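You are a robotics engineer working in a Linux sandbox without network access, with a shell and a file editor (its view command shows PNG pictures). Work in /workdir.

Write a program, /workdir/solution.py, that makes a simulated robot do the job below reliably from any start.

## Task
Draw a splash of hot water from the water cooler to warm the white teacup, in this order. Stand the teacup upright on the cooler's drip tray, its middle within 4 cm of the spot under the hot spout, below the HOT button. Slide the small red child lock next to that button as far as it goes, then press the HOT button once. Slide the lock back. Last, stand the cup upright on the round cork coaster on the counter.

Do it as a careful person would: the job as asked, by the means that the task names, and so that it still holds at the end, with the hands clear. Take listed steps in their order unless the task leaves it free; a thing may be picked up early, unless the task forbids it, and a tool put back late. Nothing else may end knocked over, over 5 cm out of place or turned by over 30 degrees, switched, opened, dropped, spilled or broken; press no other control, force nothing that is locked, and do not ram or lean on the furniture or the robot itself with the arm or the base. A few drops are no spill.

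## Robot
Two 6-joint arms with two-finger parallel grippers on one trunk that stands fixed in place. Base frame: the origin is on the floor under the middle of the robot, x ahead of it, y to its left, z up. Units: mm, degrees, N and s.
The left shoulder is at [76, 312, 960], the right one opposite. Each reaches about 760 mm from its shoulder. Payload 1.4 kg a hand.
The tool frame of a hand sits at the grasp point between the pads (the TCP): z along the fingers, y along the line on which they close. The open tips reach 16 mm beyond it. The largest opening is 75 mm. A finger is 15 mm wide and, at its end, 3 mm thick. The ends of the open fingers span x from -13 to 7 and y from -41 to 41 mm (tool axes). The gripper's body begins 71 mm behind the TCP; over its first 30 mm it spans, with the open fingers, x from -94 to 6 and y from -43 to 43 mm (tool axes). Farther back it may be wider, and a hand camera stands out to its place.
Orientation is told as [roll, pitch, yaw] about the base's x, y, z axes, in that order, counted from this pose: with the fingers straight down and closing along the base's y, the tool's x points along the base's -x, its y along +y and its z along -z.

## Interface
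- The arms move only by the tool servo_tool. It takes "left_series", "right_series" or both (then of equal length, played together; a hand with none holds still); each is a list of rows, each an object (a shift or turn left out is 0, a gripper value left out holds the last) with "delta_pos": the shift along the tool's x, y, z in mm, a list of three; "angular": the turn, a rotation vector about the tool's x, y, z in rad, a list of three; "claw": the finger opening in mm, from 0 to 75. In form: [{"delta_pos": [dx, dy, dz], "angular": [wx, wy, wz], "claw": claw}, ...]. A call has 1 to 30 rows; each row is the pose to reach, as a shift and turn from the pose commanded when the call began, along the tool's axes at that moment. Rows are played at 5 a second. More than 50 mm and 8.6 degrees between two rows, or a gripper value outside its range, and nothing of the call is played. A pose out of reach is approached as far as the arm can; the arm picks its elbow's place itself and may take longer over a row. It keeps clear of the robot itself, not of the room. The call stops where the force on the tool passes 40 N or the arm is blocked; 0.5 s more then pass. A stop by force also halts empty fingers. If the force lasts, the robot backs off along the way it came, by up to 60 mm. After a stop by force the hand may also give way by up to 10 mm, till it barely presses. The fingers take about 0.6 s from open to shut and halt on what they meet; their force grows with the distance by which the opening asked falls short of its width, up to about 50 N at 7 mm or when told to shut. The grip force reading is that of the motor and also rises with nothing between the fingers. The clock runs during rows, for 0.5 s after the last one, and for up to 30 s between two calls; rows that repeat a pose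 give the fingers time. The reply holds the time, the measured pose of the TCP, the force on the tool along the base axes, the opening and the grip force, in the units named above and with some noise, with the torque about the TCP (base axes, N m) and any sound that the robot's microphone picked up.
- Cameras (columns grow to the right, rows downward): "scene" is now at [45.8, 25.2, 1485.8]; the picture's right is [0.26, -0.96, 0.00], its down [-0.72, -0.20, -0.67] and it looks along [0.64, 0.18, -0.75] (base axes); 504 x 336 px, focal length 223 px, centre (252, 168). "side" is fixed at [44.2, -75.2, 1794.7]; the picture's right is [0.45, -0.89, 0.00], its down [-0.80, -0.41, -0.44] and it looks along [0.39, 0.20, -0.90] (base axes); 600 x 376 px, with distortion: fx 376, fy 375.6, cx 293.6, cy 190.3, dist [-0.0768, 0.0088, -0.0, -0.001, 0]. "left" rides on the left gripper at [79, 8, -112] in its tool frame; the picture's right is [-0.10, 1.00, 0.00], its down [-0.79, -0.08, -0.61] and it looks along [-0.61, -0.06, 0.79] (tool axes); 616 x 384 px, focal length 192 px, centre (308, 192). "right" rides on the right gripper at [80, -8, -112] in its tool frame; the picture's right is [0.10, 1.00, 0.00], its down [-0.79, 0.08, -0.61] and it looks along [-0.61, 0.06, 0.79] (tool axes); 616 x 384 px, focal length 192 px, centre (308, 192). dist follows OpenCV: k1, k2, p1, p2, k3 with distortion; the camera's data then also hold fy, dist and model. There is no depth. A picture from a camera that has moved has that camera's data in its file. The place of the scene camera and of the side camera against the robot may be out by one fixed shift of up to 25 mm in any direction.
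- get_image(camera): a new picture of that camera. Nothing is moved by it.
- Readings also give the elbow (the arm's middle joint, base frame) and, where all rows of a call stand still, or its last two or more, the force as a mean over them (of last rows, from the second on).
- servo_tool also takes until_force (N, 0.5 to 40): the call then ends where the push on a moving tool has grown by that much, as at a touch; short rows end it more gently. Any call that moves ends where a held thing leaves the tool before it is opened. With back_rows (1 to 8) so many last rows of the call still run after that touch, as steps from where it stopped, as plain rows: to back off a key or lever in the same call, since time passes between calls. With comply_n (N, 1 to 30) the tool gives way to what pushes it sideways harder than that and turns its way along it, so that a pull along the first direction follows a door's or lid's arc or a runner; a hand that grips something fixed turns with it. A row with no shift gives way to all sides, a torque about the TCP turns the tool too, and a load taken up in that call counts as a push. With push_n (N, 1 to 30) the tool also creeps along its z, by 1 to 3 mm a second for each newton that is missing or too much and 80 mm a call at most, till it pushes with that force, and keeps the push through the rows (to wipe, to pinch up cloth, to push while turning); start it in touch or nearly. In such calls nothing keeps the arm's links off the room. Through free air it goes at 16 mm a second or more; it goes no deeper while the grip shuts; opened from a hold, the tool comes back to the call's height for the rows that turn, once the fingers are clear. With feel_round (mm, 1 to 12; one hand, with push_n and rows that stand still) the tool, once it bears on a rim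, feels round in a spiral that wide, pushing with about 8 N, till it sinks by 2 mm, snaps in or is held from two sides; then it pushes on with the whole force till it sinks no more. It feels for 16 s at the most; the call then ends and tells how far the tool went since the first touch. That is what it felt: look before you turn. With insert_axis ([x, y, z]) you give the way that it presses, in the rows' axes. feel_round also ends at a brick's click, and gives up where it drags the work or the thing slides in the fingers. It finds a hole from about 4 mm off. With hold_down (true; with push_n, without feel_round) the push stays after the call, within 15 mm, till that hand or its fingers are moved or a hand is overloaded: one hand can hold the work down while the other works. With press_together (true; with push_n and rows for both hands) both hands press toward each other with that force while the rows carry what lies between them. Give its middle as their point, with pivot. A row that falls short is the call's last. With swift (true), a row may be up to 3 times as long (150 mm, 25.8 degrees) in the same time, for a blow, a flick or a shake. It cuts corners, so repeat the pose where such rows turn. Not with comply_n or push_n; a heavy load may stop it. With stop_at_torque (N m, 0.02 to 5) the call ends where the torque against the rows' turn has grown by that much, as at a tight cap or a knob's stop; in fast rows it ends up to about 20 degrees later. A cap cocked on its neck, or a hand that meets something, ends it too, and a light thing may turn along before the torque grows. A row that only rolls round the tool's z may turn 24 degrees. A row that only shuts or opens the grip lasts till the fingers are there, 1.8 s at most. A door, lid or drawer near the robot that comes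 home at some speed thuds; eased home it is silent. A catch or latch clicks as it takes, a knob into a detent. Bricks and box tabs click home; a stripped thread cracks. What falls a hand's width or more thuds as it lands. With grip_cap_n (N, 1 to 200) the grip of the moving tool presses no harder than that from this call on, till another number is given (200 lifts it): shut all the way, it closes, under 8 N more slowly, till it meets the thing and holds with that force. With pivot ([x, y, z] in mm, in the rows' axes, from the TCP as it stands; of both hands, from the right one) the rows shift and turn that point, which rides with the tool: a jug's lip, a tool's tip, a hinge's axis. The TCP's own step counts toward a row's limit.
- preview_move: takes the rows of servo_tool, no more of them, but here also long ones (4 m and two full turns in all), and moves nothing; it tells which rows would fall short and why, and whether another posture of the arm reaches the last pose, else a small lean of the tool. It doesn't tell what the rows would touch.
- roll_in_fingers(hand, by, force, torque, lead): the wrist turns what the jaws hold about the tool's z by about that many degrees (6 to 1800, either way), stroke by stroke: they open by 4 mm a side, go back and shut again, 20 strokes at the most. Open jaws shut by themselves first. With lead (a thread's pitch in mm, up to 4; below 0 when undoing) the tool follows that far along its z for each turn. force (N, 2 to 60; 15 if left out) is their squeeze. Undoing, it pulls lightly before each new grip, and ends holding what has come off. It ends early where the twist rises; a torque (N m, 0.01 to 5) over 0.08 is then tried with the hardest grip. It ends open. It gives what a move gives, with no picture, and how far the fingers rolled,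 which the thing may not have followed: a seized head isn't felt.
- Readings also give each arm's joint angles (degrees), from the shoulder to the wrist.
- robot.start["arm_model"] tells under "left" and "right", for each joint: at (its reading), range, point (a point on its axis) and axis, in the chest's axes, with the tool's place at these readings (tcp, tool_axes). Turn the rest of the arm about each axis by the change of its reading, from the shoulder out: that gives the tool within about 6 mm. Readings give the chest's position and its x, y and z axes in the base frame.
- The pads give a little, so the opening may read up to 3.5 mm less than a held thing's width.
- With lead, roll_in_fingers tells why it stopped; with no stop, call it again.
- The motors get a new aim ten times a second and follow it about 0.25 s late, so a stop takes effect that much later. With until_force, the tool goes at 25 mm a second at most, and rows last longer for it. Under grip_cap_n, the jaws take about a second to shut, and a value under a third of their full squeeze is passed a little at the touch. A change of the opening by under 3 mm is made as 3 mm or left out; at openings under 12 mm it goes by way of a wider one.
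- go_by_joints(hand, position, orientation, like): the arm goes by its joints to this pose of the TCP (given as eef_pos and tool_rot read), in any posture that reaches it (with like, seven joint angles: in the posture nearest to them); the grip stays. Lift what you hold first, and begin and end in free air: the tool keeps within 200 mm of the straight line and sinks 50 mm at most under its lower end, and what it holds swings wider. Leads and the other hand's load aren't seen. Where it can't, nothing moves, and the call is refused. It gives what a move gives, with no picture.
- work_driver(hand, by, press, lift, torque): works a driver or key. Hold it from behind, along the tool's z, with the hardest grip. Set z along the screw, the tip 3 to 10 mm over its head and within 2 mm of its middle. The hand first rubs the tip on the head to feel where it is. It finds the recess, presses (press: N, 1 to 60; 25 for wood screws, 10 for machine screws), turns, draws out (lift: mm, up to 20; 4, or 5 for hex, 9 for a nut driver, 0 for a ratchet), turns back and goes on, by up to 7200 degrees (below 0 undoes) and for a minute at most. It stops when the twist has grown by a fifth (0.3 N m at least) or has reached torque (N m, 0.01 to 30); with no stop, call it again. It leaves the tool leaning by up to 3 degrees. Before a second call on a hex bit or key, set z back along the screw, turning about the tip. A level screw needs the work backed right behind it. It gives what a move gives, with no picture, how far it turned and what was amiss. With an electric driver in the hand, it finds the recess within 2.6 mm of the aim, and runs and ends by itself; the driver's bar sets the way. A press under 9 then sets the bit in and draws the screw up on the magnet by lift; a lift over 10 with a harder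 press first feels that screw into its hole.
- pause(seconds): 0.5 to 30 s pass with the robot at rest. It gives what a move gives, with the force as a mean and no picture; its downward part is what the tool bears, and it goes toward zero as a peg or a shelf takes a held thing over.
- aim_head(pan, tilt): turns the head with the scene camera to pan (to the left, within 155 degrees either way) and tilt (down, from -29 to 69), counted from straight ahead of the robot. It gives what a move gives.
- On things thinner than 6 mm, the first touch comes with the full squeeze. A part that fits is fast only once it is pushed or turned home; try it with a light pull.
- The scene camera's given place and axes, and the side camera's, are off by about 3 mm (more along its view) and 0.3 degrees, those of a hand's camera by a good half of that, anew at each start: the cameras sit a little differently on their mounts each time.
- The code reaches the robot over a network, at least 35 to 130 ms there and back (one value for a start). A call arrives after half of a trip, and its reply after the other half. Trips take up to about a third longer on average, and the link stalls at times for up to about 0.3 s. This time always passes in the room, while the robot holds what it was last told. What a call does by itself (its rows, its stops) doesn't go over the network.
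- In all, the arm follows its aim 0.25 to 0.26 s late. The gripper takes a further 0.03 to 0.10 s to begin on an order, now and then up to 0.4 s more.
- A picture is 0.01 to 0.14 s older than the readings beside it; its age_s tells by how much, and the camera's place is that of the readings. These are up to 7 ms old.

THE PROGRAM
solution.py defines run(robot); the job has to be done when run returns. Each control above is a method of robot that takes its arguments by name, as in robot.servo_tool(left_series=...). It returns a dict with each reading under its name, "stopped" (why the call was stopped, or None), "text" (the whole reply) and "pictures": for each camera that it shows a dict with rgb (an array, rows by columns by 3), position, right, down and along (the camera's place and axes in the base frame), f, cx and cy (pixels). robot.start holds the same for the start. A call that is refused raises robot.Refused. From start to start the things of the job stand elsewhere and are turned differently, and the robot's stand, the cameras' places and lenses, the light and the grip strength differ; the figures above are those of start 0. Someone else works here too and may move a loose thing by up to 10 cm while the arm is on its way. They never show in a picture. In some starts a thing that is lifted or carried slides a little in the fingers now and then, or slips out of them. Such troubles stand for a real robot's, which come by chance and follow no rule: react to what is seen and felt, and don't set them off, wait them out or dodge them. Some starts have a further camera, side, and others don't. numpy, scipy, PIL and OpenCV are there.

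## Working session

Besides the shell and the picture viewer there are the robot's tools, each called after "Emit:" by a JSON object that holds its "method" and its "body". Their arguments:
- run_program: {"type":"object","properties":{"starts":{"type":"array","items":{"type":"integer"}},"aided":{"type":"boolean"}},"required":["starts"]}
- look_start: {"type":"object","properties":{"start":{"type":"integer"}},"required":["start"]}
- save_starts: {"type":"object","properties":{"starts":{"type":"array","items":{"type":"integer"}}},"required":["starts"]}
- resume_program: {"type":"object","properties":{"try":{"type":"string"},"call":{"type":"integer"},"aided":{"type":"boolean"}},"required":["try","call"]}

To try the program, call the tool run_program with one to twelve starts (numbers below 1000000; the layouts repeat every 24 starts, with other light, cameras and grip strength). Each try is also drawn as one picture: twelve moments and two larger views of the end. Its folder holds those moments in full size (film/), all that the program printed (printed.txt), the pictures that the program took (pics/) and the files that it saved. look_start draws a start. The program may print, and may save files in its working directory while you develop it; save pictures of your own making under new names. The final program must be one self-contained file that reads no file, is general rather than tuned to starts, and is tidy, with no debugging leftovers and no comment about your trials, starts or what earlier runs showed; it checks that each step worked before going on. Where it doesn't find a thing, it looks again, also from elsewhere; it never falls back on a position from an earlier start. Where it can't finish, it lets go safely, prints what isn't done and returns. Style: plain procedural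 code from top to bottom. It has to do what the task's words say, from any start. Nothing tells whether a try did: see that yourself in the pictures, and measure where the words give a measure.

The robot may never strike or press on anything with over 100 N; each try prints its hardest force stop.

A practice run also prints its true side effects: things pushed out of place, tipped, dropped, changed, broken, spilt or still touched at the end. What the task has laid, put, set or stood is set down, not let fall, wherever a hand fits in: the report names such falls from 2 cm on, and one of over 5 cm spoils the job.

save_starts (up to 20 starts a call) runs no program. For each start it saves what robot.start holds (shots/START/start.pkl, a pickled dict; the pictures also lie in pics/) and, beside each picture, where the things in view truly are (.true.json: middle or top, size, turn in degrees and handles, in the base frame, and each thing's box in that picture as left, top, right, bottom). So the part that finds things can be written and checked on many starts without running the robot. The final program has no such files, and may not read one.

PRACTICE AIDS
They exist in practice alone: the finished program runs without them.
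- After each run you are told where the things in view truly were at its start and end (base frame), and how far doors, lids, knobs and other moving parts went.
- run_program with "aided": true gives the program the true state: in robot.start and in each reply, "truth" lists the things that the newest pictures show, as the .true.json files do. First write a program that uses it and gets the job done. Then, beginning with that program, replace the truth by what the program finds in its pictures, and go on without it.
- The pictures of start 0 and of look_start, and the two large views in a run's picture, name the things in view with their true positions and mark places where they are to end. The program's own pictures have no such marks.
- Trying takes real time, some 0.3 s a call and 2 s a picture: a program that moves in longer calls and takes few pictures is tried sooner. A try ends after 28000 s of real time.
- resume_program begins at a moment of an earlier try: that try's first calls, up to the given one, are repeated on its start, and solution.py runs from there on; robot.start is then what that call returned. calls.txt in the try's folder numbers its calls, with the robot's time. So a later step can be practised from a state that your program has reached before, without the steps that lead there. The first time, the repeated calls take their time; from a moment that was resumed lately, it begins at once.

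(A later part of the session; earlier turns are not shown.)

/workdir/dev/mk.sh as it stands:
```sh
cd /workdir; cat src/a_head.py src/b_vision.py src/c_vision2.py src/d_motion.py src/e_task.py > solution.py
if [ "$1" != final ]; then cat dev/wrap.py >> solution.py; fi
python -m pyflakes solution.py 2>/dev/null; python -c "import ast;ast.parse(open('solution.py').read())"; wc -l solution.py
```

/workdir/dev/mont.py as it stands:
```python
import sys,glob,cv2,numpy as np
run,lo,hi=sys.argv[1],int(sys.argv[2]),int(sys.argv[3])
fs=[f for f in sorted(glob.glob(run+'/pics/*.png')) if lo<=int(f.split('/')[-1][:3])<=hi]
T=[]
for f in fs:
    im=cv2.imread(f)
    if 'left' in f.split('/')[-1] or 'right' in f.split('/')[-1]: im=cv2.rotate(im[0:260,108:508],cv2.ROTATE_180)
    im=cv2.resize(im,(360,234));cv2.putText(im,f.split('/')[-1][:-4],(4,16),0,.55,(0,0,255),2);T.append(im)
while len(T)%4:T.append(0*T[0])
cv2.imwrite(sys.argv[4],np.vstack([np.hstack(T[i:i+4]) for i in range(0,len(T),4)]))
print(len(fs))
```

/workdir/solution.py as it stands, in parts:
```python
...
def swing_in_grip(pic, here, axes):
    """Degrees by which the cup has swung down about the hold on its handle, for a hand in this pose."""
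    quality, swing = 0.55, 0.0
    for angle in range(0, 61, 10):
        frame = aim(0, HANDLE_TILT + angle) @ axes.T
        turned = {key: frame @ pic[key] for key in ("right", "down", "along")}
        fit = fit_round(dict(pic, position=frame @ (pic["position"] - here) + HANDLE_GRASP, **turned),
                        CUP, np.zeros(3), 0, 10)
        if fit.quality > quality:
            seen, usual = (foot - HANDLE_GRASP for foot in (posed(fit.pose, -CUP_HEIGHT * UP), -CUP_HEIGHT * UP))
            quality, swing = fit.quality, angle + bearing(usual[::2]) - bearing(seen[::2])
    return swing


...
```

```bash
cd /workdir; sed -i 's/quality, swing = 0.55, 0.0/quality, swing = 0.72, 0.0/' src/*.py; sh dev/mk.sh final; cp solution.py dev/final_v6.py; diff dev/final_v5.py dev/final_v6.py
```

```text
1131 solution.py
299c299
<     quality, swing = 0.55, 0.0
---
>     quality, swing = 0.72, 0.0
```

Emit:
{"method": "run_program", "body": {"starts": [1070,1071,1072,1073,1074,1075,1076,1077,1078,1079]}}

```text
start 1070: the program ran to its end; ended at 364 s after 299 calls; force stops 0; side effects: none; picture: runs/047_start1070/film.png
truly, at the start (base frame, mm): teacup middle [385.0, 236.0, 941.0], turned 8.0 degrees; tray under the hot spout top [585.0, -180.0, 600.0], turned -90.0 degrees; water cooler child lock middle [512.0, -115.0, 900.0], slid to -0.0 (shut 0.0, open 22.0); water cooler hot button middle [516.0, -180.0, 900.0], slid to -0.0 (shut 0.0, open 3.0); cork coaster middle [491.0, 395.0, 913.0], turned -160.0 degrees; water cooler cold button middle [516.0, -300.0, 900.0], slid to -0.0 (shut 0.0, open 3.0); dishwasher start button middle [316.0, 731.0, 815.0], slid to -0.0 (shut 0.0, open 3.0); water bill envelope middle [554.0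, 600.0, 911.0], turned 20.0 degrees; end cabinet drawer middle [518.0, 429.0, 776.0], slid to 0.0 (shut 0.0, open 420.0); power bill envelope middle [584.0, 620.0, 914.0], turned -10.0 degrees; dishwasher cancel button middle [316.0, 801.0, 815.0], slid to -0.0 (shut 0.0, open 3.0); empty five-gallon jug middle [690.0, -250.0, 1242.0], turned 0.0 degrees
truly, at the end (base frame, mm): teacup middle [481.0, 391.0, 947.0], turned -163.0 degrees; tray under the hot spout top [585.0, -180.0, 600.0], turned -90.0 degrees; water cooler child lock middle [512.0, -115.0, 900.0], slid to -0.0 (shut 0.0, open 22.0); water cooler hot button middle [516.0, -180.0, 900.0], slid to -0.0 (shut 0.0, open 3.0); cork coaster middle [491.0, 395.0, 913.0], turned -161.0 degrees; dishwasher start button middle [316.0, 731.0, 815.0], slid to -0.0 (shut 0.0, open 3.0); water bill envelope middle [554.0, 600.0, 911.0], turned 20.0 degrees; dishwasher cancel button middle [316.0, 801.0, 815.0], slid to -0.0 (shut 0.0, open 3.0); power bill envelope middle [584.0, 620.0, 914.0], turned -10.0 degrees; water cooler cold button middle [516.0, -300.0, 900.0], slid to -0.0 (shut 0.0, open 3.0); end cabinet drawer middle [518.0, 429.0, 776.0], slid to 0.0 (shut 0.0, open 420.0)
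truly, parts that move: water cooler child lock slides from 0 (shut) to 22 (open) mm: -0 at the start, -0 to 22 on the way, -0 at the end; water cooler hot button slides from 0 (shut) to 3 (open) mm: -0 at the start, -0 to 3 on the way, -0 at the end; water cooler cold button slides from 0 (shut) to 3 (open) mm: -0 at the start, -0 to -0 on the way, -0 at the end; dishwasher start button slides from 0 (shut) to 3 (open) mm: -0 at the start, -0 to -0 on the way, -0 at the end; end cabinet drawer slides from 0 (shut) to 420 (open) mm: 0 at the start, 0 to 0 on the way, 0 at the end; dishwasher cancel button slides from 0 (shut) to 3 (open) mm: -0 at the start, -0 to -0 on the way, -0 at the end; water cooler door turns from 0 (shut) to 100 (open) degrees: 0 at the start, 0 to 0 on the way, 0 at the end
Done: the cup stands on the coaster with its splash of hot water.

start 1071: the program ran to its end; ended at 360 s after 293 calls; force stops 0; side effects: none; picture: runs/047_start1071/film.png
truly, at the start (base frame, mm): teacup middle [521.0, 282.0, 941.0], turned 10.0 degrees; tray under the hot spout top [585.0, -180.0, 600.0], turned -90.0 degrees; water cooler child lock middle [512.0, -115.0, 900.0], slid to -0.0 (shut 0.0, open 22.0); water cooler hot button middle [516.0, -180.0, 900.0], slid to -0.0 (shut 0.0, open 3.0); cork coaster middle [470.0, 513.0, 913.0], turned 85.0 degrees; water cooler cold button middle [516.0, -300.0, 900.0], slid to -0.0 (shut 0.0, open 3.0); dishwasher start button middle [316.0, 731.0, 815.0], slid to -0.0 (shut 0.0, open 3.0); water bill envelope middle [510.0, 681.0, 911.0], turned 20.0 degrees; end cabinet drawer middle [518.0, 429.0, 776.0], slid to 0.0 (shut 0.0, open 420.0); power bill envelope middle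 [540.0, 701.0, 914.0], turned -10.0 degrees; dishwasher cancel button middle [316.0, 801.0, 815.0], slid to -0.0 (shut 0.0, open 3.0); empty five-gallon jug middle [690.0, -250.0, 1242.0], turned 0.0 degrees
truly, at the end (base frame, mm): teacup middle [466.0, 508.0, 947.0], turned -149.0 degrees; tray under the hot spout top [585.0, -180.0, 600.0], turned -90.0 degrees; water cooler child lock middle [512.0, -115.0, 900.0], slid to -0.0 (shut 0.0, open 22.0); water cooler hot button middle [516.0, -180.0, 900.0], slid to -0.0 (shut 0.0, open 3.0); cork coaster middle [470.0, 513.0, 913.0], turned 85.0 degrees; dishwasher start button middle [316.0, 731.0, 815.0], slid to -0.0 (shut 0.0, open 3.0); water bill envelope middle [510.0, 681.0, 911.0], turned 20.0 degrees; dishwasher cancel button middle [316.0, 801.0, 815.0], slid to -0.0 (shut 0.0, open 3.0); power bill envelope middle [540.0, 701.0, 914.0], turned -10.0 degrees; water cooler cold button middle [516.0, -300.0, 900.0], slid to -0.0 (shut 0.0, open 3.0); end cabinet drawer middle [518.0, 429.0, 776.0], slid to 0.0 (shut 0.0, open 420.0)
truly, parts that move: water cooler child lock slides from 0 (shut) to 22 (open) mm: -0 at the start, -0 to 22 on the way, -0 at the end; water cooler hot button slides from 0 (shut) to 3 (open) mm: -0 at the start, -0 to 3 on the way, -0 at the end; water cooler cold button slides from 0 (shut) to 3 (open) mm: -0 at the start, -0 to -0 on the way, -0 at the end; dishwasher start button slides from 0 (shut) to 3 (open) mm: -0 at the start, -0 to -0 on the way, -0 at the end; end cabinet drawer slides from 0 (shut) to 420 (open) mm: 0 at the start, 0 to 0 on the way, 0 at the end; dishwasher cancel button slides from 0 (shut) to 3 (open) mm: -0 at the start, -0 to -0 on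 the way, -0 at the end; water cooler door turns from 0 (shut) to 100 (open) degrees: 0 at the start, 0 to 0 on the way, 0 at the end
Done: the cup stands on the coaster with its splash of hot water.

start 1072: the program ran to its end; ended at 329 s after 283 calls; force stops 0; side effects: none; picture: runs/047_start1072/film.png
truly, at the start (base frame, mm): teacup middle [335.0, 280.0, 941.0], turned -1.0 degrees; tray under the hot spout top [585.0, -180.0, 600.0], turned -90.0 degrees; water cooler child lock middle [512.0, -115.0, 900.0], slid to -0.0 (shut 0.0, open 22.0); water cooler hot button middle [516.0, -180.0, 900.0], slid to -0.0 (shut 0.0, open 3.0); cork coaster middle [541.0, 450.0, 913.0], turned 57.0 degrees; water cooler cold button middle [516.0, -300.0, 900.0], slid to -0.0 (shut 0.0, open 3.0); dishwasher start button middle [316.0, 731.0, 815.0], slid to -0.0 (shut 0.0, open 3.0); water bill envelope middle [510.0, 672.0, 911.0], turned 20.0 degrees; end cabinet drawer middle [518.0, 429.0, 776.0], slid to 0.0 (shut 0.0, open 420.0); power bill envelope middle [540.0, 692.0, 914.0], turned -10.0 degrees; dishwasher cancel button middle [316.0, 801.0, 815.0], slid to -0.0 (shut 0.0, open 3.0); empty five-gallon jug middle [690.0, -250.0, 1242.0], turned 0.0 degrees
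truly, at the end (base frame, mm): teacup middle [540.0, 445.0, 947.0], turned -166.0 degrees; tray under the hot spout top [585.0, -180.0, 600.0], turned -90.0 degrees; water cooler child lock middle [512.0, -115.0, 900.0], slid to -0.0 (shut 0.0, open 22.0); water cooler hot button middle [516.0, -180.0, 900.0], slid to -0.0 (shut 0.0, open 3.0); cork coaster middle [541.0, 450.0, 913.0], turned 57.0 degrees; dishwasher start button middle [316.0, 731.0, 815.0], slid to -0.0 (shut 0.0, open 3.0); water bill envelope middle [510.0, 672.0, 911.0], turned 20.0 degrees; water cooler cold button middle [516.0, -300.0, 900.0], slid to -0.0 (shut 0.0, open 3.0); power bill envelope middle [540.0, 692.0, 914.0], turned -10.0 degrees; end cabinet drawer middle [518.0, 429.0, 776.0], slid to 0.0 (shut 0.0, open 420.0)
truly, parts that move: water cooler child lock slides from 0 (shut) to 22 (open) mm: -0 at the start, -0 to 22 on the way, -0 at the end; water cooler hot button slides from 0 (shut) to 3 (open) mm: -0 at the start, -0 to 3 on the way, -0 at the end; water cooler cold button slides from 0 (shut) to 3 (open) mm: -0 at the start, -0 to -0 on the way, -0 at the end; dishwasher start button slides from 0 (shut) to 3 (open) mm: -0 at the start, -0 to -0 on the way, -0 at the end; end cabinet drawer slides from 0 (shut) to 420 (open) mm: 0 at the start, 0 to 0 on the way, 0 at the end; dishwasher cancel button slides from 0 (shut) to 3 (open) mm: -0 at the start, -0 to -0 on the way, -0 at the end; water cooler door turns from 0 (shut) to 100 (open) degrees: 0 at the start, 0 to 0 on the way, 0 at the end
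Done: the cup stands on the coaster with its splash of hot water.

start 1073: the program ran to its end; ended at 362 s after 306 calls; force stops 0; side effects: none; picture: runs/047_start1073/film.png
truly, at the start (base frame, mm): teacup middle [495.0, 205.0, 941.0], turned 102.0 degrees; tray under the hot spout top [585.0, -230.0, 600.0], turned -90.0 degrees; water cooler child lock middle [512.0, -165.0, 900.0], slid to -0.0 (shut 0.0, open 22.0); water cooler hot button middle [516.0, -230.0, 900.0], slid to -0.0 (shut 0.0, open 3.0); cork coaster middle [492.0, 342.0, 913.0], turned -167.0 degrees; water cooler cold button middle [516.0, -350.0, 900.0], slid to -0.0 (shut 0.0, open 3.0); water bill envelope middle [464.0, 550.0, 911.0], turned 20.0 degrees; power bill envelope middle [494.0, 570.0, 914.0], turned -10.0 degrees; dishwasher start button middle [316.0, 681.0, 815.0], slid to -0.0 (shut 0.0, open 3.0); dishwasher cancel button middle [316.0, 751.0, 815.0], slid to -0.0 (shut 0.0, open 3.0); end cabinet drawer middle [518.0, 379.0, 776.0], slid to 0.0 (shut 0.0, open 420.0); empty five-gallon jug middle [690.0, -300.0, 1242.0], turned 0.0 degrees
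truly, at the end (base frame, mm): teacup middle [485.0, 346.0, 947.0], turned -178.0 degrees; tray under the hot spout top [585.0, -230.0, 600.0], turned -90.0 degrees; water cooler child lock middle [512.0, -165.0, 900.0], slid to -0.0 (shut 0.0, open 22.0); water cooler hot button middle [516.0, -230.0, 900.0], slid to -0.0 (shut 0.0, open 3.0); cork coaster middle [492.0, 342.0, 913.0], turned -167.0 degrees; water bill envelope middle [464.0, 550.0, 911.0], turned 20.0 degrees; dishwasher start button middle [316.0, 681.0, 815.0], slid to -0.0 (shut 0.0, open 3.0); power bill envelope middle [494.0, 570.0, 914.0], turned -10.0 degrees; dishwasher cancel button middle [316.0, 751.0, 815.0], slid to -0.0 (shut 0.0, open 3.0); water cooler cold button middle [516.0, -350.0, 900.0], slid to -0.0 (shut 0.0, open 3.0); end cabinet drawer middle [518.0, 379.0, 776.0], slid to 0.0 (shut 0.0, open 420.0)
truly, parts that move: water cooler child lock slides from 0 (shut) to 22 (open) mm: -0 at the start, -0 to 22 on the way, -0 at the end; water cooler hot button slides from 0 (shut) to 3 (open) mm: -0 at the start, -0 to 3 on the way, -0 at the end; water cooler cold button slides from 0 (shut) to 3 (open) mm: -0 at the start, -0 to -0 on the way, -0 at the end; dishwasher start button slides from 0 (shut) to 3 (open) mm: -0 at the start, -0 to -0 on the way, -0 at the end; dishwasher cancel button slides from 0 (shut) to 3 (open) mm: -0 at the start, -0 to -0 on the way, -0 at the end; end cabinet drawer slides from 0 (shut) to 420 (open) mm: 0 at the start, 0 to 0 on the way, 0 at the end; water cooler door turns from 0 (shut) to 100 (open) degrees: 0 at the start, 0 to 0 on the way, 0 at the end
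Trouble: the cup does not stand as it did.
Done: the cup stands on the coaster with its splash of hot water.

start 1074: the program ran to its end; ended at 344 s after 305 calls; force stops 0; side effects: none; picture: runs/047_start1074/film.png
truly, at the start (base frame, mm): teacup middle [556.0, 256.0, 941.0], turned 176.0 degrees; tray under the hot spout top [585.0, -180.0, 600.0], turned -90.0 degrees; water cooler child lock middle [512.0, -115.0, 900.0], slid to -0.0 (shut 0.0, open 22.0); water cooler hot button middle [516.0, -180.0, 900.0], slid to -0.0 (shut 0.0, open 3.0); cork coaster middle [535.0, 425.0, 913.0], turned 35.0 degrees; water cooler cold button middle [516.0, -300.0, 900.0], slid to -0.0 (shut 0.0, open 3.0); dishwasher start button middle [316.0, 731.0, 815.0], slid to -0.0 (shut 0.0, open 3.0); water bill envelope middle [551.0, 600.0, 911.0], turned 20.0 degrees; end cabinet drawer middle [518.0, 429.0, 776.0], slid to 0.0 (shut 0.0, open 420.0); power bill envelope middle [581.0, 620.0, 914.0], turned -10.0 degrees; dishwasher cancel button middle [316.0, 801.0, 815.0], slid to -0.0 (shut 0.0, open 3.0); empty five-gallon jug middle [690.0, -250.0, 1242.0], turned 0.0 degrees
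truly, at the end (base frame, mm): teacup middle [526.0, 421.0, 947.0], turned -164.0 degrees; tray under the hot spout top [585.0, -180.0, 600.0], turned -90.0 degrees; water cooler child lock middle [512.0, -115.0, 900.0], slid to -0.0 (shut 0.0, open 22.0); water cooler hot button middle [516.0, -180.0, 900.0], slid to -0.0 (shut 0.0, open 3.0); cork coaster middle [535.0, 425.0, 913.0], turned 35.0 degrees; dishwasher start button middle [316.0, 731.0, 815.0], slid to -0.0 (shut 0.0, open 3.0); water bill envelope middle [551.0, 600.0, 911.0], turned 20.0 degrees; dishwasher cancel button middle [316.0, 801.0, 815.0], slid to -0.0 (shut 0.0, open 3.0); water cooler cold button middle [516.0, -300.0, 900.0], slid to -0.0 (shut 0.0, open 3.0); power bill envelope middle [581.0, 620.0, 914.0], turned -10.0 degrees; end cabinet drawer middle [518.0, 429.0, 776.0], slid to 0.0 (shut 0.0, open 420.0)
truly, parts that move: water cooler child lock slides from 0 (shut) to 22 (open) mm: -0 at the start, -0 to 22 on the way, -0 at the end; water cooler hot button slides from 0 (shut) to 3 (open) mm: -0 at the start, -0 to 3 on the way, -0 at the end; water cooler cold button slides from 0 (shut) to 3 (open) mm: -0 at the start, -0 to -0 on the way, -0 at the end; dishwasher start button slides from 0 (shut) to 3 (open) mm: -0 at the start, -0 to -0 on the way, -0 at the end; end cabinet drawer slides from 0 (shut) to 420 (open) mm: 0 at the start, 0 to 0 on the way, 0 at the end; dishwasher cancel button slides from 0 (shut) to 3 (open) mm: -0 at the start, -0 to -0 on the way, -0 at the end; water cooler door turns from 0 (shut) to 100 (open) degrees: 0 at the start, 0 to 0 on the way, 0 at the end
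Done: the cup stands on the coaster with its splash of hot water.

start 1075: the program ran to its end; ended at 346 s after 309 calls; force stops 0; side effects: none; picture: runs/047_start1075/film.png
truly, at the start (base frame, mm): teacup middle [501.0, 245.0, 941.0], turned -14.0 degrees; tray under the hot spout top [585.0, -180.0, 600.0], turned -90.0 degrees; water cooler child lock middle [512.0, -115.0, 900.0], slid to -0.0 (shut 0.0, open 22.0); water cooler hot button middle [516.0, -180.0, 900.0], slid to -0.0 (shut 0.0, open 3.0); cork coaster middle [425.0, 420.0, 913.0], turned -100.0 degrees; water cooler cold button middle [516.0, -300.0, 900.0], slid to -0.0 (shut 0.0, open 3.0); dishwasher start button middle [316.0, 731.0, 815.0], slid to -0.0 (shut 0.0, open 3.0); end cabinet drawer middle [518.0, 429.0, 776.0], slid to 0.0 (shut 0.0, open 420.0); water bill envelope middle [581.0, 600.0, 911.0], turned 20.0 degrees; dishwasher cancel button middle [316.0, 801.0, 815.0], slid to -0.0 (shut 0.0, open 3.0); empty five-gallon jug middle [690.0, -250.0, 1242.0], turned 0.0 degrees; power bill envelope middle [611.0, 620.0, 914.0], turned -10.0 degrees
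truly, at the end (base frame, mm): teacup middle [411.0, 420.0, 947.0], turned -165.0 degrees; tray under the hot spout top [585.0, -180.0, 600.0], turned -90.0 degrees; water cooler child lock middle [512.0, -115.0, 900.0], slid to -0.0 (shut 0.0, open 22.0); water cooler hot button middle [516.0, -180.0, 900.0], slid to -0.0 (shut 0.0, open 3.0); cork coaster middle [425.0, 420.0, 913.0], turned -101.0 degrees; dishwasher start button middle [316.0, 731.0, 815.0], slid to -0.0 (shut 0.0, open 3.0); dishwasher cancel button middle [316.0, 801.0, 815.0], slid to -0.0 (shut 0.0, open 3.0); water bill envelope middle [581.0, 600.0, 911.0], turned 20.0 degrees; water cooler cold button middle [516.0, -300.0, 900.0], slid to -0.0 (shut 0.0, open 3.0); end cabinet drawer middle [518.0, 429.0, 776.0], slid to 0.0 (shut 0.0, open 420.0); power bill envelope middle [611.0, 620.0, 914.0], turned -10.0 degrees
truly, parts that move: water cooler child lock slides from 0 (shut) to 22 (open) mm: -0 at the start, -0 to 22 on the way, -0 at the end; water cooler hot button slides from 0 (shut) to 3 (open) mm: -0 at the start, -0 to 3 on the way, -0 at the end; water cooler cold button slides from 0 (shut) to 3 (open) mm: -0 at the start, -0 to -0 on the way, -0 at the end; dishwasher start button slides from 0 (shut) to 3 (open) mm: -0 at the start, -0 to -0 on the way, -0 at the end; end cabinet drawer slides from 0 (shut) to 420 (open) mm: 0 at the start, 0 to 0 on the way, 0 at the end; dishwasher cancel button slides from 0 (shut) to 3 (open) mm: -0 at the start, -0 to -0 on the way, -0 at the end; water cooler door turns from 0 (shut) to 100 (open) degrees: 0 at the start, 0 to 0 on the way, 0 at the end
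Done: the cup stands on the coaster with its splash of hot water.

start 1076: the program ran to its end; ended at 267 s after 236 calls; force stops 0; side effects: none; picture: runs/047_start1076/film.png
truly, at the start (base frame, mm): teacup middle [435.0, -290.0, 941.0], turned 114.0 degrees; tray under the hot spout top [286.0, -753.0, 600.0], turned -135.0 degrees; water cooler child lock middle [281.0, -656.0, 900.0], slid to -0.0 (shut 0.0, open 22.0); water cooler hot button middle [238.0, -704.0, 900.0], slid to -0.0 (shut 0.0, open 3.0); cork coaster middle [600.0, -142.0, 913.0], turned 140.0 degrees; water cooler cold button middle [153.0, -789.0, 900.0], slid to -0.0 (shut 0.0, open 3.0); dishwasher start button middle [740.0, 81.0, 815.0], slid to -0.0 (shut 0.0, open 3.0); dishwasher cancel button middle [790.0, 131.0, 815.0], slid to -0.0 (shut 0.0, open 3.0)
truly, at the end (base frame, mm): teacup middle [598.0, -150.0, 947.0], turned -158.0 degrees; tray under the hot spout top [286.0, -753.0, 600.0], turned -135.0 degrees; water cooler child lock middle [281.0, -656.0, 900.0], slid to -0.0 (shut 0.0, open 22.0); water cooler hot button middle [238.0, -704.0, 900.0], slid to -0.0 (shut 0.0, open 3.0); cork coaster middle [600.0, -142.0, 913.0], turned 140.0 degrees; water cooler cold button middle [153.0, -789.0, 900.0], slid to -0.0 (shut 0.0, open 3.0); empty five-gallon jug middle [311.0, -877.0, 1242.0], turned -45.0 degrees
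truly, parts that move: water cooler child lock slides from 0 (shut) to 22 (open) mm: -0 at the start, -0 to 22 on the way, -0 at the end; water cooler hot button slides from 0 (shut) to 3 (open) mm: -0 at the start, -0 to 3 on the way, -0 at the end; water cooler cold button slides from 0 (shut) to 3 (open) mm: -0 at the start, -0 to -0 on the way, -0 at the end; dishwasher start button slides from 0 (shut) to 3 (open) mm: -0 at the start, -0 to -0 on the way, -0 at the end; dishwasher cancel button slides from 0 (shut) to 3 (open) mm: -0 at the start, -0 to -0 on the way, -0 at the end; end cabinet drawer slides from 0 (shut) to 420 (open) mm: 0 at the start, 0 to 0 on the way, 0 at the end; water cooler door turns from 0 (shut) to 100 (open) degrees: 0 at the start, 0 to 0 on the way, 0 at the end
Done: the cup stands on the coaster with its splash of hot water.

start 1077: the program ran to its end; ended at 324 s after 281 calls; force stops 0; side effects: none; picture: runs/047_start1077/film.png
truly, at the start (base frame, mm): teacup middle [486.0, 236.0, 941.0], turned 177.0 degrees; tray under the hot spout top [585.0, -180.0, 600.0], turned -90.0 degrees; water cooler child lock middle [512.0, -115.0, 900.0], slid to -0.0 (shut 0.0, open 22.0); water cooler hot button middle [516.0, -180.0, 900.0], slid to -0.0 (shut 0.0, open 3.0); cork coaster middle [540.0, 413.0, 913.0], turned -139.0 degrees; water cooler cold button middle [516.0, -300.0, 900.0], slid to -0.0 (shut 0.0, open 3.0); dishwasher start button middle [316.0, 731.0, 815.0], slid to -0.0 (shut 0.0, open 3.0); water bill envelope middle [549.0, 600.0, 911.0], turned 20.0 degrees; end cabinet drawer middle [518.0, 429.0, 776.0], slid to 0.0 (shut 0.0, open 420.0); power bill envelope middle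 [579.0, 620.0, 914.0], turned -10.0 degrees; dishwasher cancel button middle [316.0, 801.0, 815.0], slid to -0.0 (shut 0.0, open 3.0); empty five-gallon jug middle [690.0, -250.0, 1242.0], turned 0.0 degrees
truly, at the end (base frame, mm): teacup middle [530.0, 410.0, 947.0], turned -163.0 degrees; tray under the hot spout top [585.0, -180.0, 600.0], turned -90.0 degrees; water cooler child lock middle [512.0, -115.0, 900.0], slid to -0.0 (shut 0.0, open 22.0); water cooler hot button middle [516.0, -180.0, 900.0], slid to -0.0 (shut 0.0, open 3.0); cork coaster middle [540.0, 413.0, 913.0], turned -139.0 degrees; water bill envelope middle [549.0, 600.0, 911.0], turned 20.0 degrees; power bill envelope middle [579.0, 620.0, 914.0], turned -10.0 degrees; end cabinet drawer middle [518.0, 429.0, 776.0], slid to 0.0 (shut 0.0, open 420.0); water cooler cold button middle [516.0, -300.0, 900.0], slid to -0.0 (shut 0.0, open 3.0)
truly, parts that move: water cooler child lock slides from 0 (shut) to 22 (open) mm: -0 at the start, -0 to 22 on the way, -0 at the end; water cooler hot button slides from 0 (shut) to 3 (open) mm: -0 at the start, -0 to 3 on the way, -0 at the end; water cooler cold button slides from 0 (shut) to 3 (open) mm: -0 at the start, -0 to -0 on the way, -0 at the end; dishwasher start button slides from 0 (shut) to 3 (open) mm: -0 at the start, -0 to -0 on the way, -0 at the end; end cabinet drawer slides from 0 (shut) to 420 (open) mm: 0 at the start, 0 to 0 on the way, 0 at the end; dishwasher cancel button slides from 0 (shut) to 3 (open) mm: -0 at the start, -0 to -0 on the way, -0 at the end; water cooler door turns from 0 (shut) to 100 (open) degrees: 0 at the start, 0 to 0 on the way, 0 at the end
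Done: the cup stands on the coaster with its splash of hot water.

start 1078: the program ran to its end; ended at 422 s after 344 calls; force stops 0; side effects: none; picture: runs/047_start1078/film.png
truly, at the start (base frame, mm): teacup middle [493.0, 265.0, 941.0], turned -70.0 degrees; tray under the hot spout top [585.0, -180.0, 600.0], turned -90.0 degrees; water cooler child lock middle [512.0, -115.0, 900.0], slid to -0.0 (shut 0.0, open 22.0); water cooler hot button middle [516.0, -180.0, 900.0], slid to -0.0 (shut 0.0, open 3.0); cork coaster middle [530.0, 447.0, 913.0], turned 24.0 degrees; water cooler cold button middle [516.0, -300.0, 900.0], slid to -0.0 (shut 0.0, open 3.0); dishwasher start button middle [316.0, 731.0, 815.0], slid to -0.0 (shut 0.0, open 3.0); water bill envelope middle [547.0, 600.0, 911.0], turned 20.0 degrees; end cabinet drawer middle [518.0, 429.0, 776.0], slid to 0.0 (shut 0.0, open 420.0); power bill envelope middle [577.0, 620.0, 914.0], turned -10.0 degrees; dishwasher cancel button middle [316.0, 801.0, 815.0], slid to -0.0 (shut 0.0, open 3.0); empty five-gallon jug middle [690.0, -250.0, 1242.0], turned 0.0 degrees
truly, at the end (base frame, mm): teacup middle [526.0, 448.0, 947.0], turned -162.0 degrees; tray under the hot spout top [585.0, -180.0, 600.0], turned -90.0 degrees; water cooler child lock middle [512.0, -115.0, 900.0], slid to -0.0 (shut 0.0, open 22.0); water cooler hot button middle [516.0, -180.0, 900.0], slid to -0.0 (shut 0.0, open 3.0); cork coaster middle [530.0, 447.0, 913.0], turned 24.0 degrees; water bill envelope middle [547.0, 600.0, 911.0], turned 20.0 degrees; water cooler cold button middle [516.0, -300.0, 900.0], slid to -0.0 (shut 0.0, open 3.0); power bill envelope middle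 [577.0, 620.0, 914.0], turned -10.0 degrees; end cabinet drawer middle [518.0, 429.0, 776.0], slid to 0.0 (shut 0.0, open 420.0)
truly, parts that move: water cooler child lock slides from 0 (shut) to 22 (open) mm: -0 at the start, -0 to 22 on the way, -0 at the end; water cooler hot button slides from 0 (shut) to 3 (open) mm: -0 at the start, -0 to 3 on the way, -0 at the end; water cooler cold button slides from 0 (shut) to 3 (open) mm: -0 at the start, -0 to -0 on the way, -0 at the end; dishwasher start button slides from 0 (shut) to 3 (open) mm: -0 at the start, -0 to -0 on the way, -0 at the end; end cabinet drawer slides from 0 (shut) to 420 (open) mm: 0 at the start, 0 to 0 on the way, 0 at the end; dishwasher cancel button slides from 0 (shut) to 3 (open) mm: -0 at the start, -0 to -0 on the way, -0 at the end; water cooler door turns from 0 (shut) to 100 (open) degrees: 0 at the start, 0 to 0 on the way, 0 at the end
Trouble: the fingers missed the cup.
Trouble: the cup swung down in the fingers.
Done: the cup stands on the coaster with its splash of hot water.

start 1079: the program ran to its end; ended at 319 s after 279 calls; force stops 0; side effects: none; picture: runs/047_start1079/film.png
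truly, at the start (base frame, mm): teacup middle [472.0, 257.0, 941.0], turned -107.0 degrees; tray under the hot spout top [585.0, -180.0, 600.0], turned -90.0 degrees; water cooler child lock middle [512.0, -115.0, 900.0], slid to -0.0 (shut 0.0, open 22.0); water cooler hot button middle [516.0, -180.0, 900.0], slid to -0.0 (shut 0.0, open 3.0); cork coaster middle [559.0, 411.0, 913.0], turned -117.0 degrees; water cooler cold button middle [516.0, -300.0, 900.0], slid to -0.0 (shut 0.0, open 3.0); dishwasher start button middle [316.0, 731.0, 815.0], slid to -0.0 (shut 0.0, open 3.0); water bill envelope middle [510.0, 666.0, 911.0], turned 20.0 degrees; end cabinet drawer middle [518.0, 429.0, 776.0], slid to 0.0 (shut 0.0, open 420.0); power bill envelope middle [540.0, 686.0, 914.0], turned -10.0 degrees; dishwasher cancel button middle [316.0, 801.0, 815.0], slid to -0.0 (shut 0.0, open 3.0); empty five-gallon jug middle [690.0, -250.0, 1242.0], turned 0.0 degrees
truly, at the end (base frame, mm): teacup middle [558.0, 411.0, 947.0], turned -165.0 degrees; tray under the hot spout top [585.0, -180.0, 600.0], turned -90.0 degrees; water cooler child lock middle [512.0, -115.0, 900.0], slid to -0.0 (shut 0.0, open 22.0); water cooler hot button middle [516.0, -180.0, 900.0], slid to -0.0 (shut 0.0, open 3.0); cork coaster middle [559.0, 411.0, 913.0], turned -117.0 degrees; dishwasher start button middle [316.0, 731.0, 815.0], slid to -0.0 (shut 0.0, open 3.0); water bill envelope middle [510.0, 666.0, 911.0], turned 20.0 degrees; power bill envelope middle [540.0, 686.0, 914.0], turned -10.0 degrees; water cooler cold button middle [516.0, -300.0, 900.0], slid to -0.0 (shut 0.0, open 3.0); end cabinet drawer middle [518.0, 429.0, 776.0], slid to 0.0 (shut 0.0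, open 420.0)
truly, parts that move: water cooler child lock slides from 0 (shut) to 22 (open) mm: -0 at the start, -0 to 22 on the way, -0 at the end; water cooler hot button slides from 0 (shut) to 3 (open) mm: -0 at the start, -0 to 3 on the way, -0 at the end; water cooler cold button slides from 0 (shut) to 3 (open) mm: -0 at the start, -0 to -0 on the way, -0 at the end; dishwasher start button slides from 0 (shut) to 3 (open) mm: -0 at the start, -0 to -0 on the way, -0 at the end; end cabinet drawer slides from 0 (shut) to 420 (open) mm: 0 at the start, 0 to 0 on the way, 0 at the end; dishwasher cancel button slides from 0 (shut) to 3 (open) mm: -0 at the start, -0 to -0 on the way, -0 at the end; water cooler door turns from 0 (shut) to 100 (open) degrees: 0 at the start, 0 to 0 on the way, 0 at the end
Done: the cup stands on the coaster with its splash of hot water.
```

```bash
cd /workdir; cat dev/traycheck2.py; python dev/traycheck2.py '047*'; python dev/mont.py runs/047_start1078 1 75 view/a.png;  python dev/mont.py runs/047_start1078 270 400 view/b.png; python dev/mont.py runs/047_start1073 1 62 view/c.png; python -c "
import cv2,numpy as np
cv2.imwrite('view/a.png',np.vstack([cv2.imread('view/'+n+'.png') for n in 'abc']))"
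```

```text
import sys,glob,json,cv2,numpy as np
sys.path.insert(0,'/workdir'); import importlib.util
sp=importlib.util.spec_from_file_location('s','/workdir/dev/final_v1.py');S=importlib.util.module_from_spec(sp);sp.loader.exec_module(S)
from types import SimpleNamespace as N
tiles=[];ends=[]
for run in [r for r in sorted(glob.glob('runs/'+sys.argv[1])) if r[-4:] not in ('1035','1022')]:
    js=sorted(glob.glob(run+'/pics/*.json'))
    metas=[(j,json.load(open(j))) for j in js if 'true' not in j and ('right' in j or 'left' in j) and '/000_' not in j]
    low=[i for i,(j,m) in enumerate(metas) if m['position'][2]<720]
    k=next(b for a,b in zip(low,low[1:]) if b-a>2)   # first low picture after the panel work
    j,m=metas[k]
    rgb=cv2.imread(j[:-4]+'png')[...,::-1].copy()
    class R:
        def get_image(s,camera): return {'pictures':{camera:dict(m,rgb=rgb)}}
    pic=S.picture(N(robot=R()),'right')
    spot=np.array([286.,-753,662]) if m['position'][1]<-450 else np.array([585.,-230 if m['position'][1]<-215 else -180,662])
    f=S.find_cup(pic,S.places_round(spot),40)
    print(run[-4:],'cup axis - spot',np.round(f.top-spot),'quality',round(f.quality,2))
    t=cv2.rotate(rgb[40:220,170:450,::-1].copy(),cv2.ROTATE_180);cv2.putText(t,run[-4:],(4,16),0,.55,(0,255,255),1);tiles.append(t)
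    e=cv2.imread(sorted(glob.glob(run+'/film/*'))[-1]) if False else cv2.imread(run+'/film.png')[400:600,960:1280]
    e=cv2.resize(e,(280,175));cv2.putText(e,run[-4:],(200,16),0,.55,(0,255,255),1);ends.append(e)
while len(tiles)%4: tiles.append(0*tiles[0]);ends.append(0*ends[0])
g=lambda T:np.vstack([np.hstack(T[i:i+4]) for i in range(0,len(T),4)])
cv2.imwrite('view/tray.png',np.vstack([g(tiles),g(ends)]))
1070 cup axis - spot [-10.   8.  13.] quality 1.53
1071 cup axis - spot [-13.  -2.   0.] quality 1.59
1072 cup axis - spot [-8.  6. 16.] quality 1.61
1073 cup axis - spot [-12.  -7.  -0.] quality 1.48
1074 cup axis - spot [-17.  -9.  15.] quality 1.31
1075 cup axis - spot [-16. -17. -14.] quality 1.48
1076 cup axis - spot [-19.  -4.  13.] quality 1.61
1077 cup axis - spot [ -6.  -5. -11.] quality 1.52
1078 cup axis - spot [-16.   2.  14.] quality 1.54
1079 cup axis - spot [-1. -1. -6.] quality 1.56
10
15
9
```

View /workdir/view/tray.png

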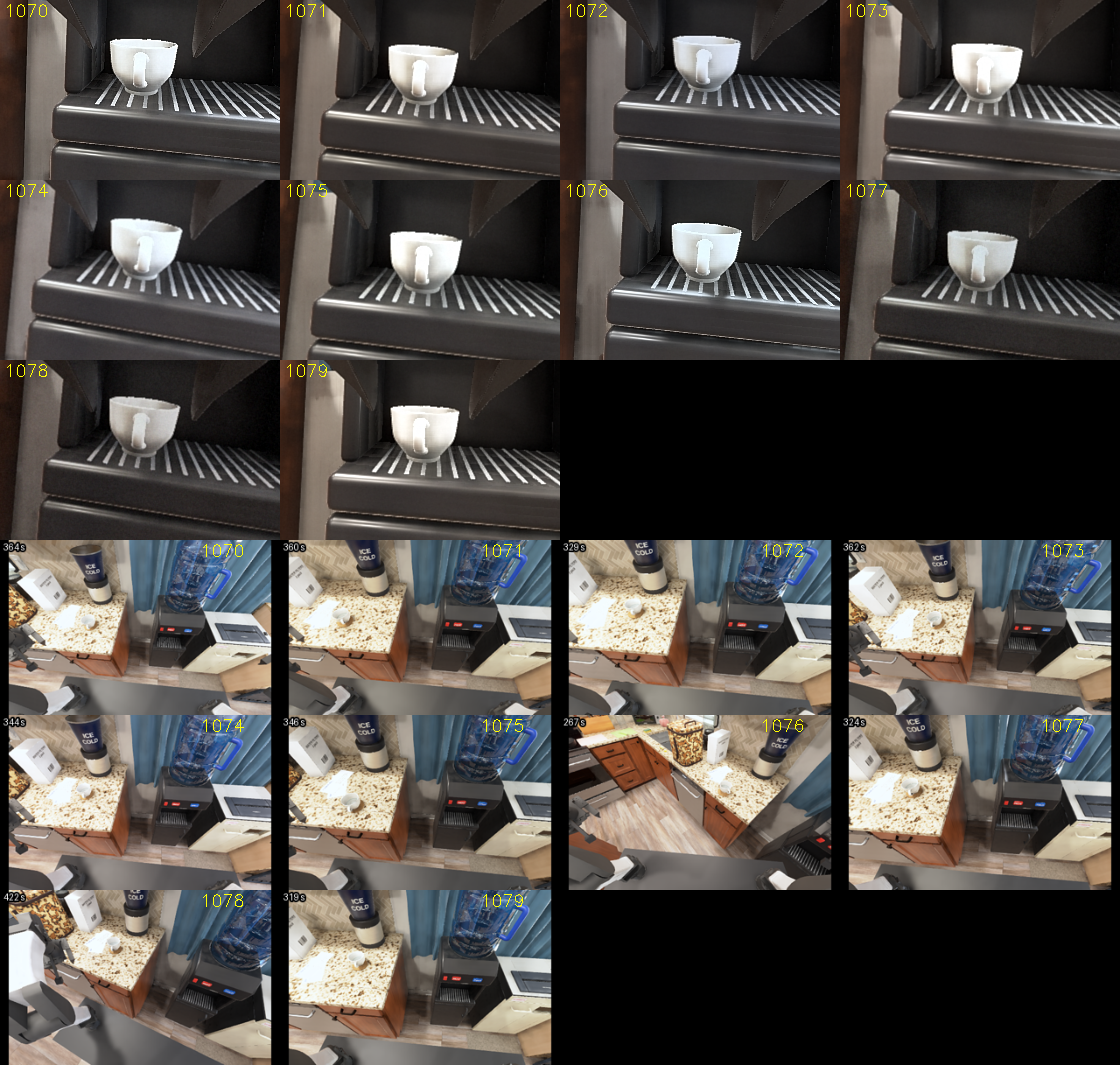

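View /workdir/view/a.png

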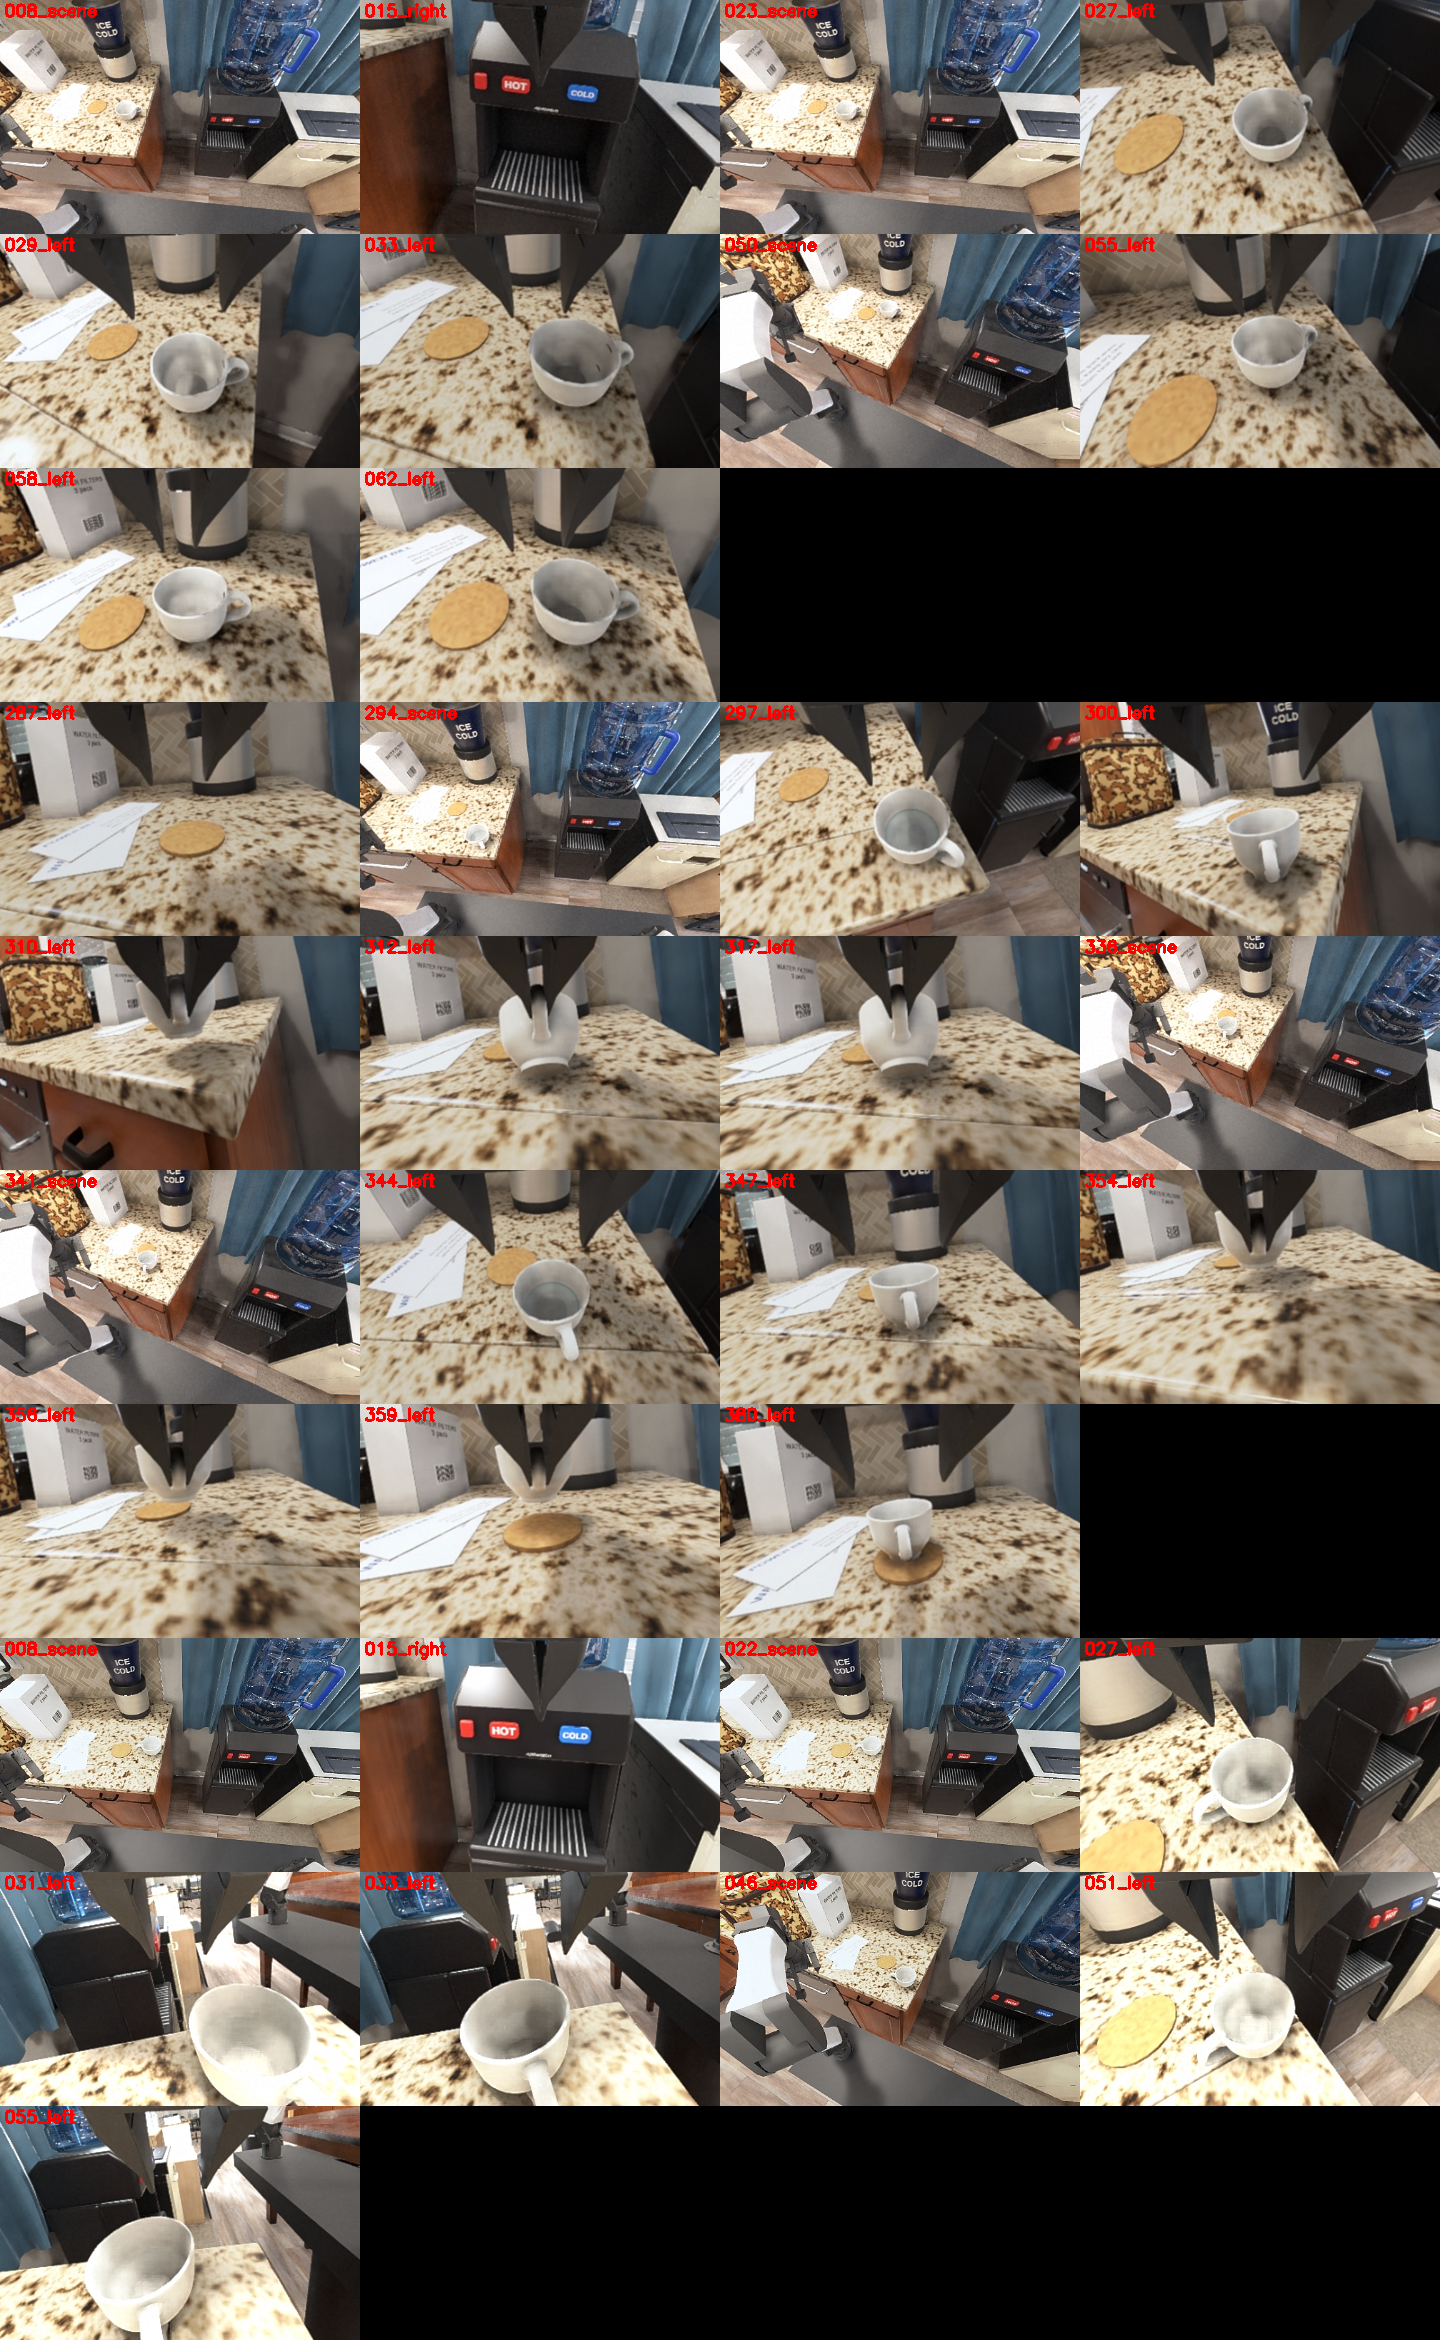

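```bash
cd /workdir; cmp solution.py dev/final_v6.py && echo same; grep -nE "open\(|pickle|truth|probe|import (os|sys|json)|#" solution.py | grep -v -- '-----'; awk 'length>120' solution.py | wc -l; ls runs | sed -n '1,200p' | cut -c1-3 | uniq -c | tr '\n' ';'; for r in $(ls runs | grep -E '^02[0-5]'); do echo "$r: $(tail -1 runs/$r/printed.txt | cut -c1-100) | $(wc -l < runs/$r/calls.txt)"; done | tail -30
```

```text
same
21:# Columns: brightness, yellowness and redness, scaled so that 1 is a clear difference.
24:# Round things are outlines of (depth below the top, radius).
33:# The cooler's parts, from the middle of the HOT button's face: x inward, y left, z up.
41:# The robot: ranges of the six working joints, lengths of the links, and places in the tool's frame.
51:# How the fingers are tilted, and where they are from the middle of the cup's rim: x away from the handle, z up.
451:        return -1.0  # the hand's camera would meet the shoulder
0
      1 002;      1 004;      1 005;      1 006;      8 007;      1 008;      1 009;      1 010;      1 011;      2 012;      3 013;      8 014;      6 015;     10 016;     10 017;      1 018;      1 019;      3 020;      1 021;      3 022;      2 023;      2 024;      8 025;     12 026;      1 027;      1 028;      1 029;      1 030;      1 031;     12 032;      1 033;      1 034;     10 035;     12 036;     12 037;      1 038;      1 039;      1 040;      3 041;      1 042;      1 043;     12 044;      1 045;      1 046;     10 047;020_start121: 16 15 16 -2 -3 -3 -1 0 0 Done: the cup stands on the coaster with its splash of hot water. | 287
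020_start122: Not done: stand the cup on the coaster | 565
020_start140: 5 5 5 -2 0 -1 Done: the cup stands on the coaster with its splash of hot water. | 231
021_start97: 65 250:248X 270:262X 290:276X 310:291X 330:307X 350:323 | 275
022_start122: -2 -3 -2 12 11 11 -6 -4 -4 Done: the cup stands on the coaster with its splash of hot water. | 316
022_start123: 15 17 17 21 20 19 21 20 19 Done: the cup stands on the coaster with its splash of hot water. | 379
022_start140: 39 44 42 12 10 9 Done: the cup stands on the coaster with its splash of hot water. | 252
023_start123: 6 9 11 20 20 20 20 18 17 Done: the cup stands on the coaster with its splash of hot water. | 455
023_start124: -1 -1 0 0 -1 -1 19 18 20 Done: the cup stands on the coaster with its splash of hot water. | 539
024_start123: Not done: stand the cup under the hot spout; slide the child lock open; press HOT; slide the child l | 160
024_start124: 11 11 12 14 12 11 22 24 29 Done: the cup stands on the coaster with its splash of hot water. | 370
025_start152: Done: the cup stands on the coaster with its splash of hot water. | 308
025_start153: Done: the cup stands on the coaster with its splash of hot water. | 321
025_start154: Done: the cup stands on the coaster with its splash of hot water. | 282
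025_start155: Done: the cup stands on the coaster with its splash of hot water. | 295
025_start156: Done: the cup stands on the coaster with its splash of hot water. | 282
025_start157: Done: the cup stands on the coaster with its splash of hot water. | 314
025_start158: Done: the cup stands on the coaster with its splash of hot water. | 293
025_start159: Done: the cup stands on the coaster with its splash of hot water. | 287
```

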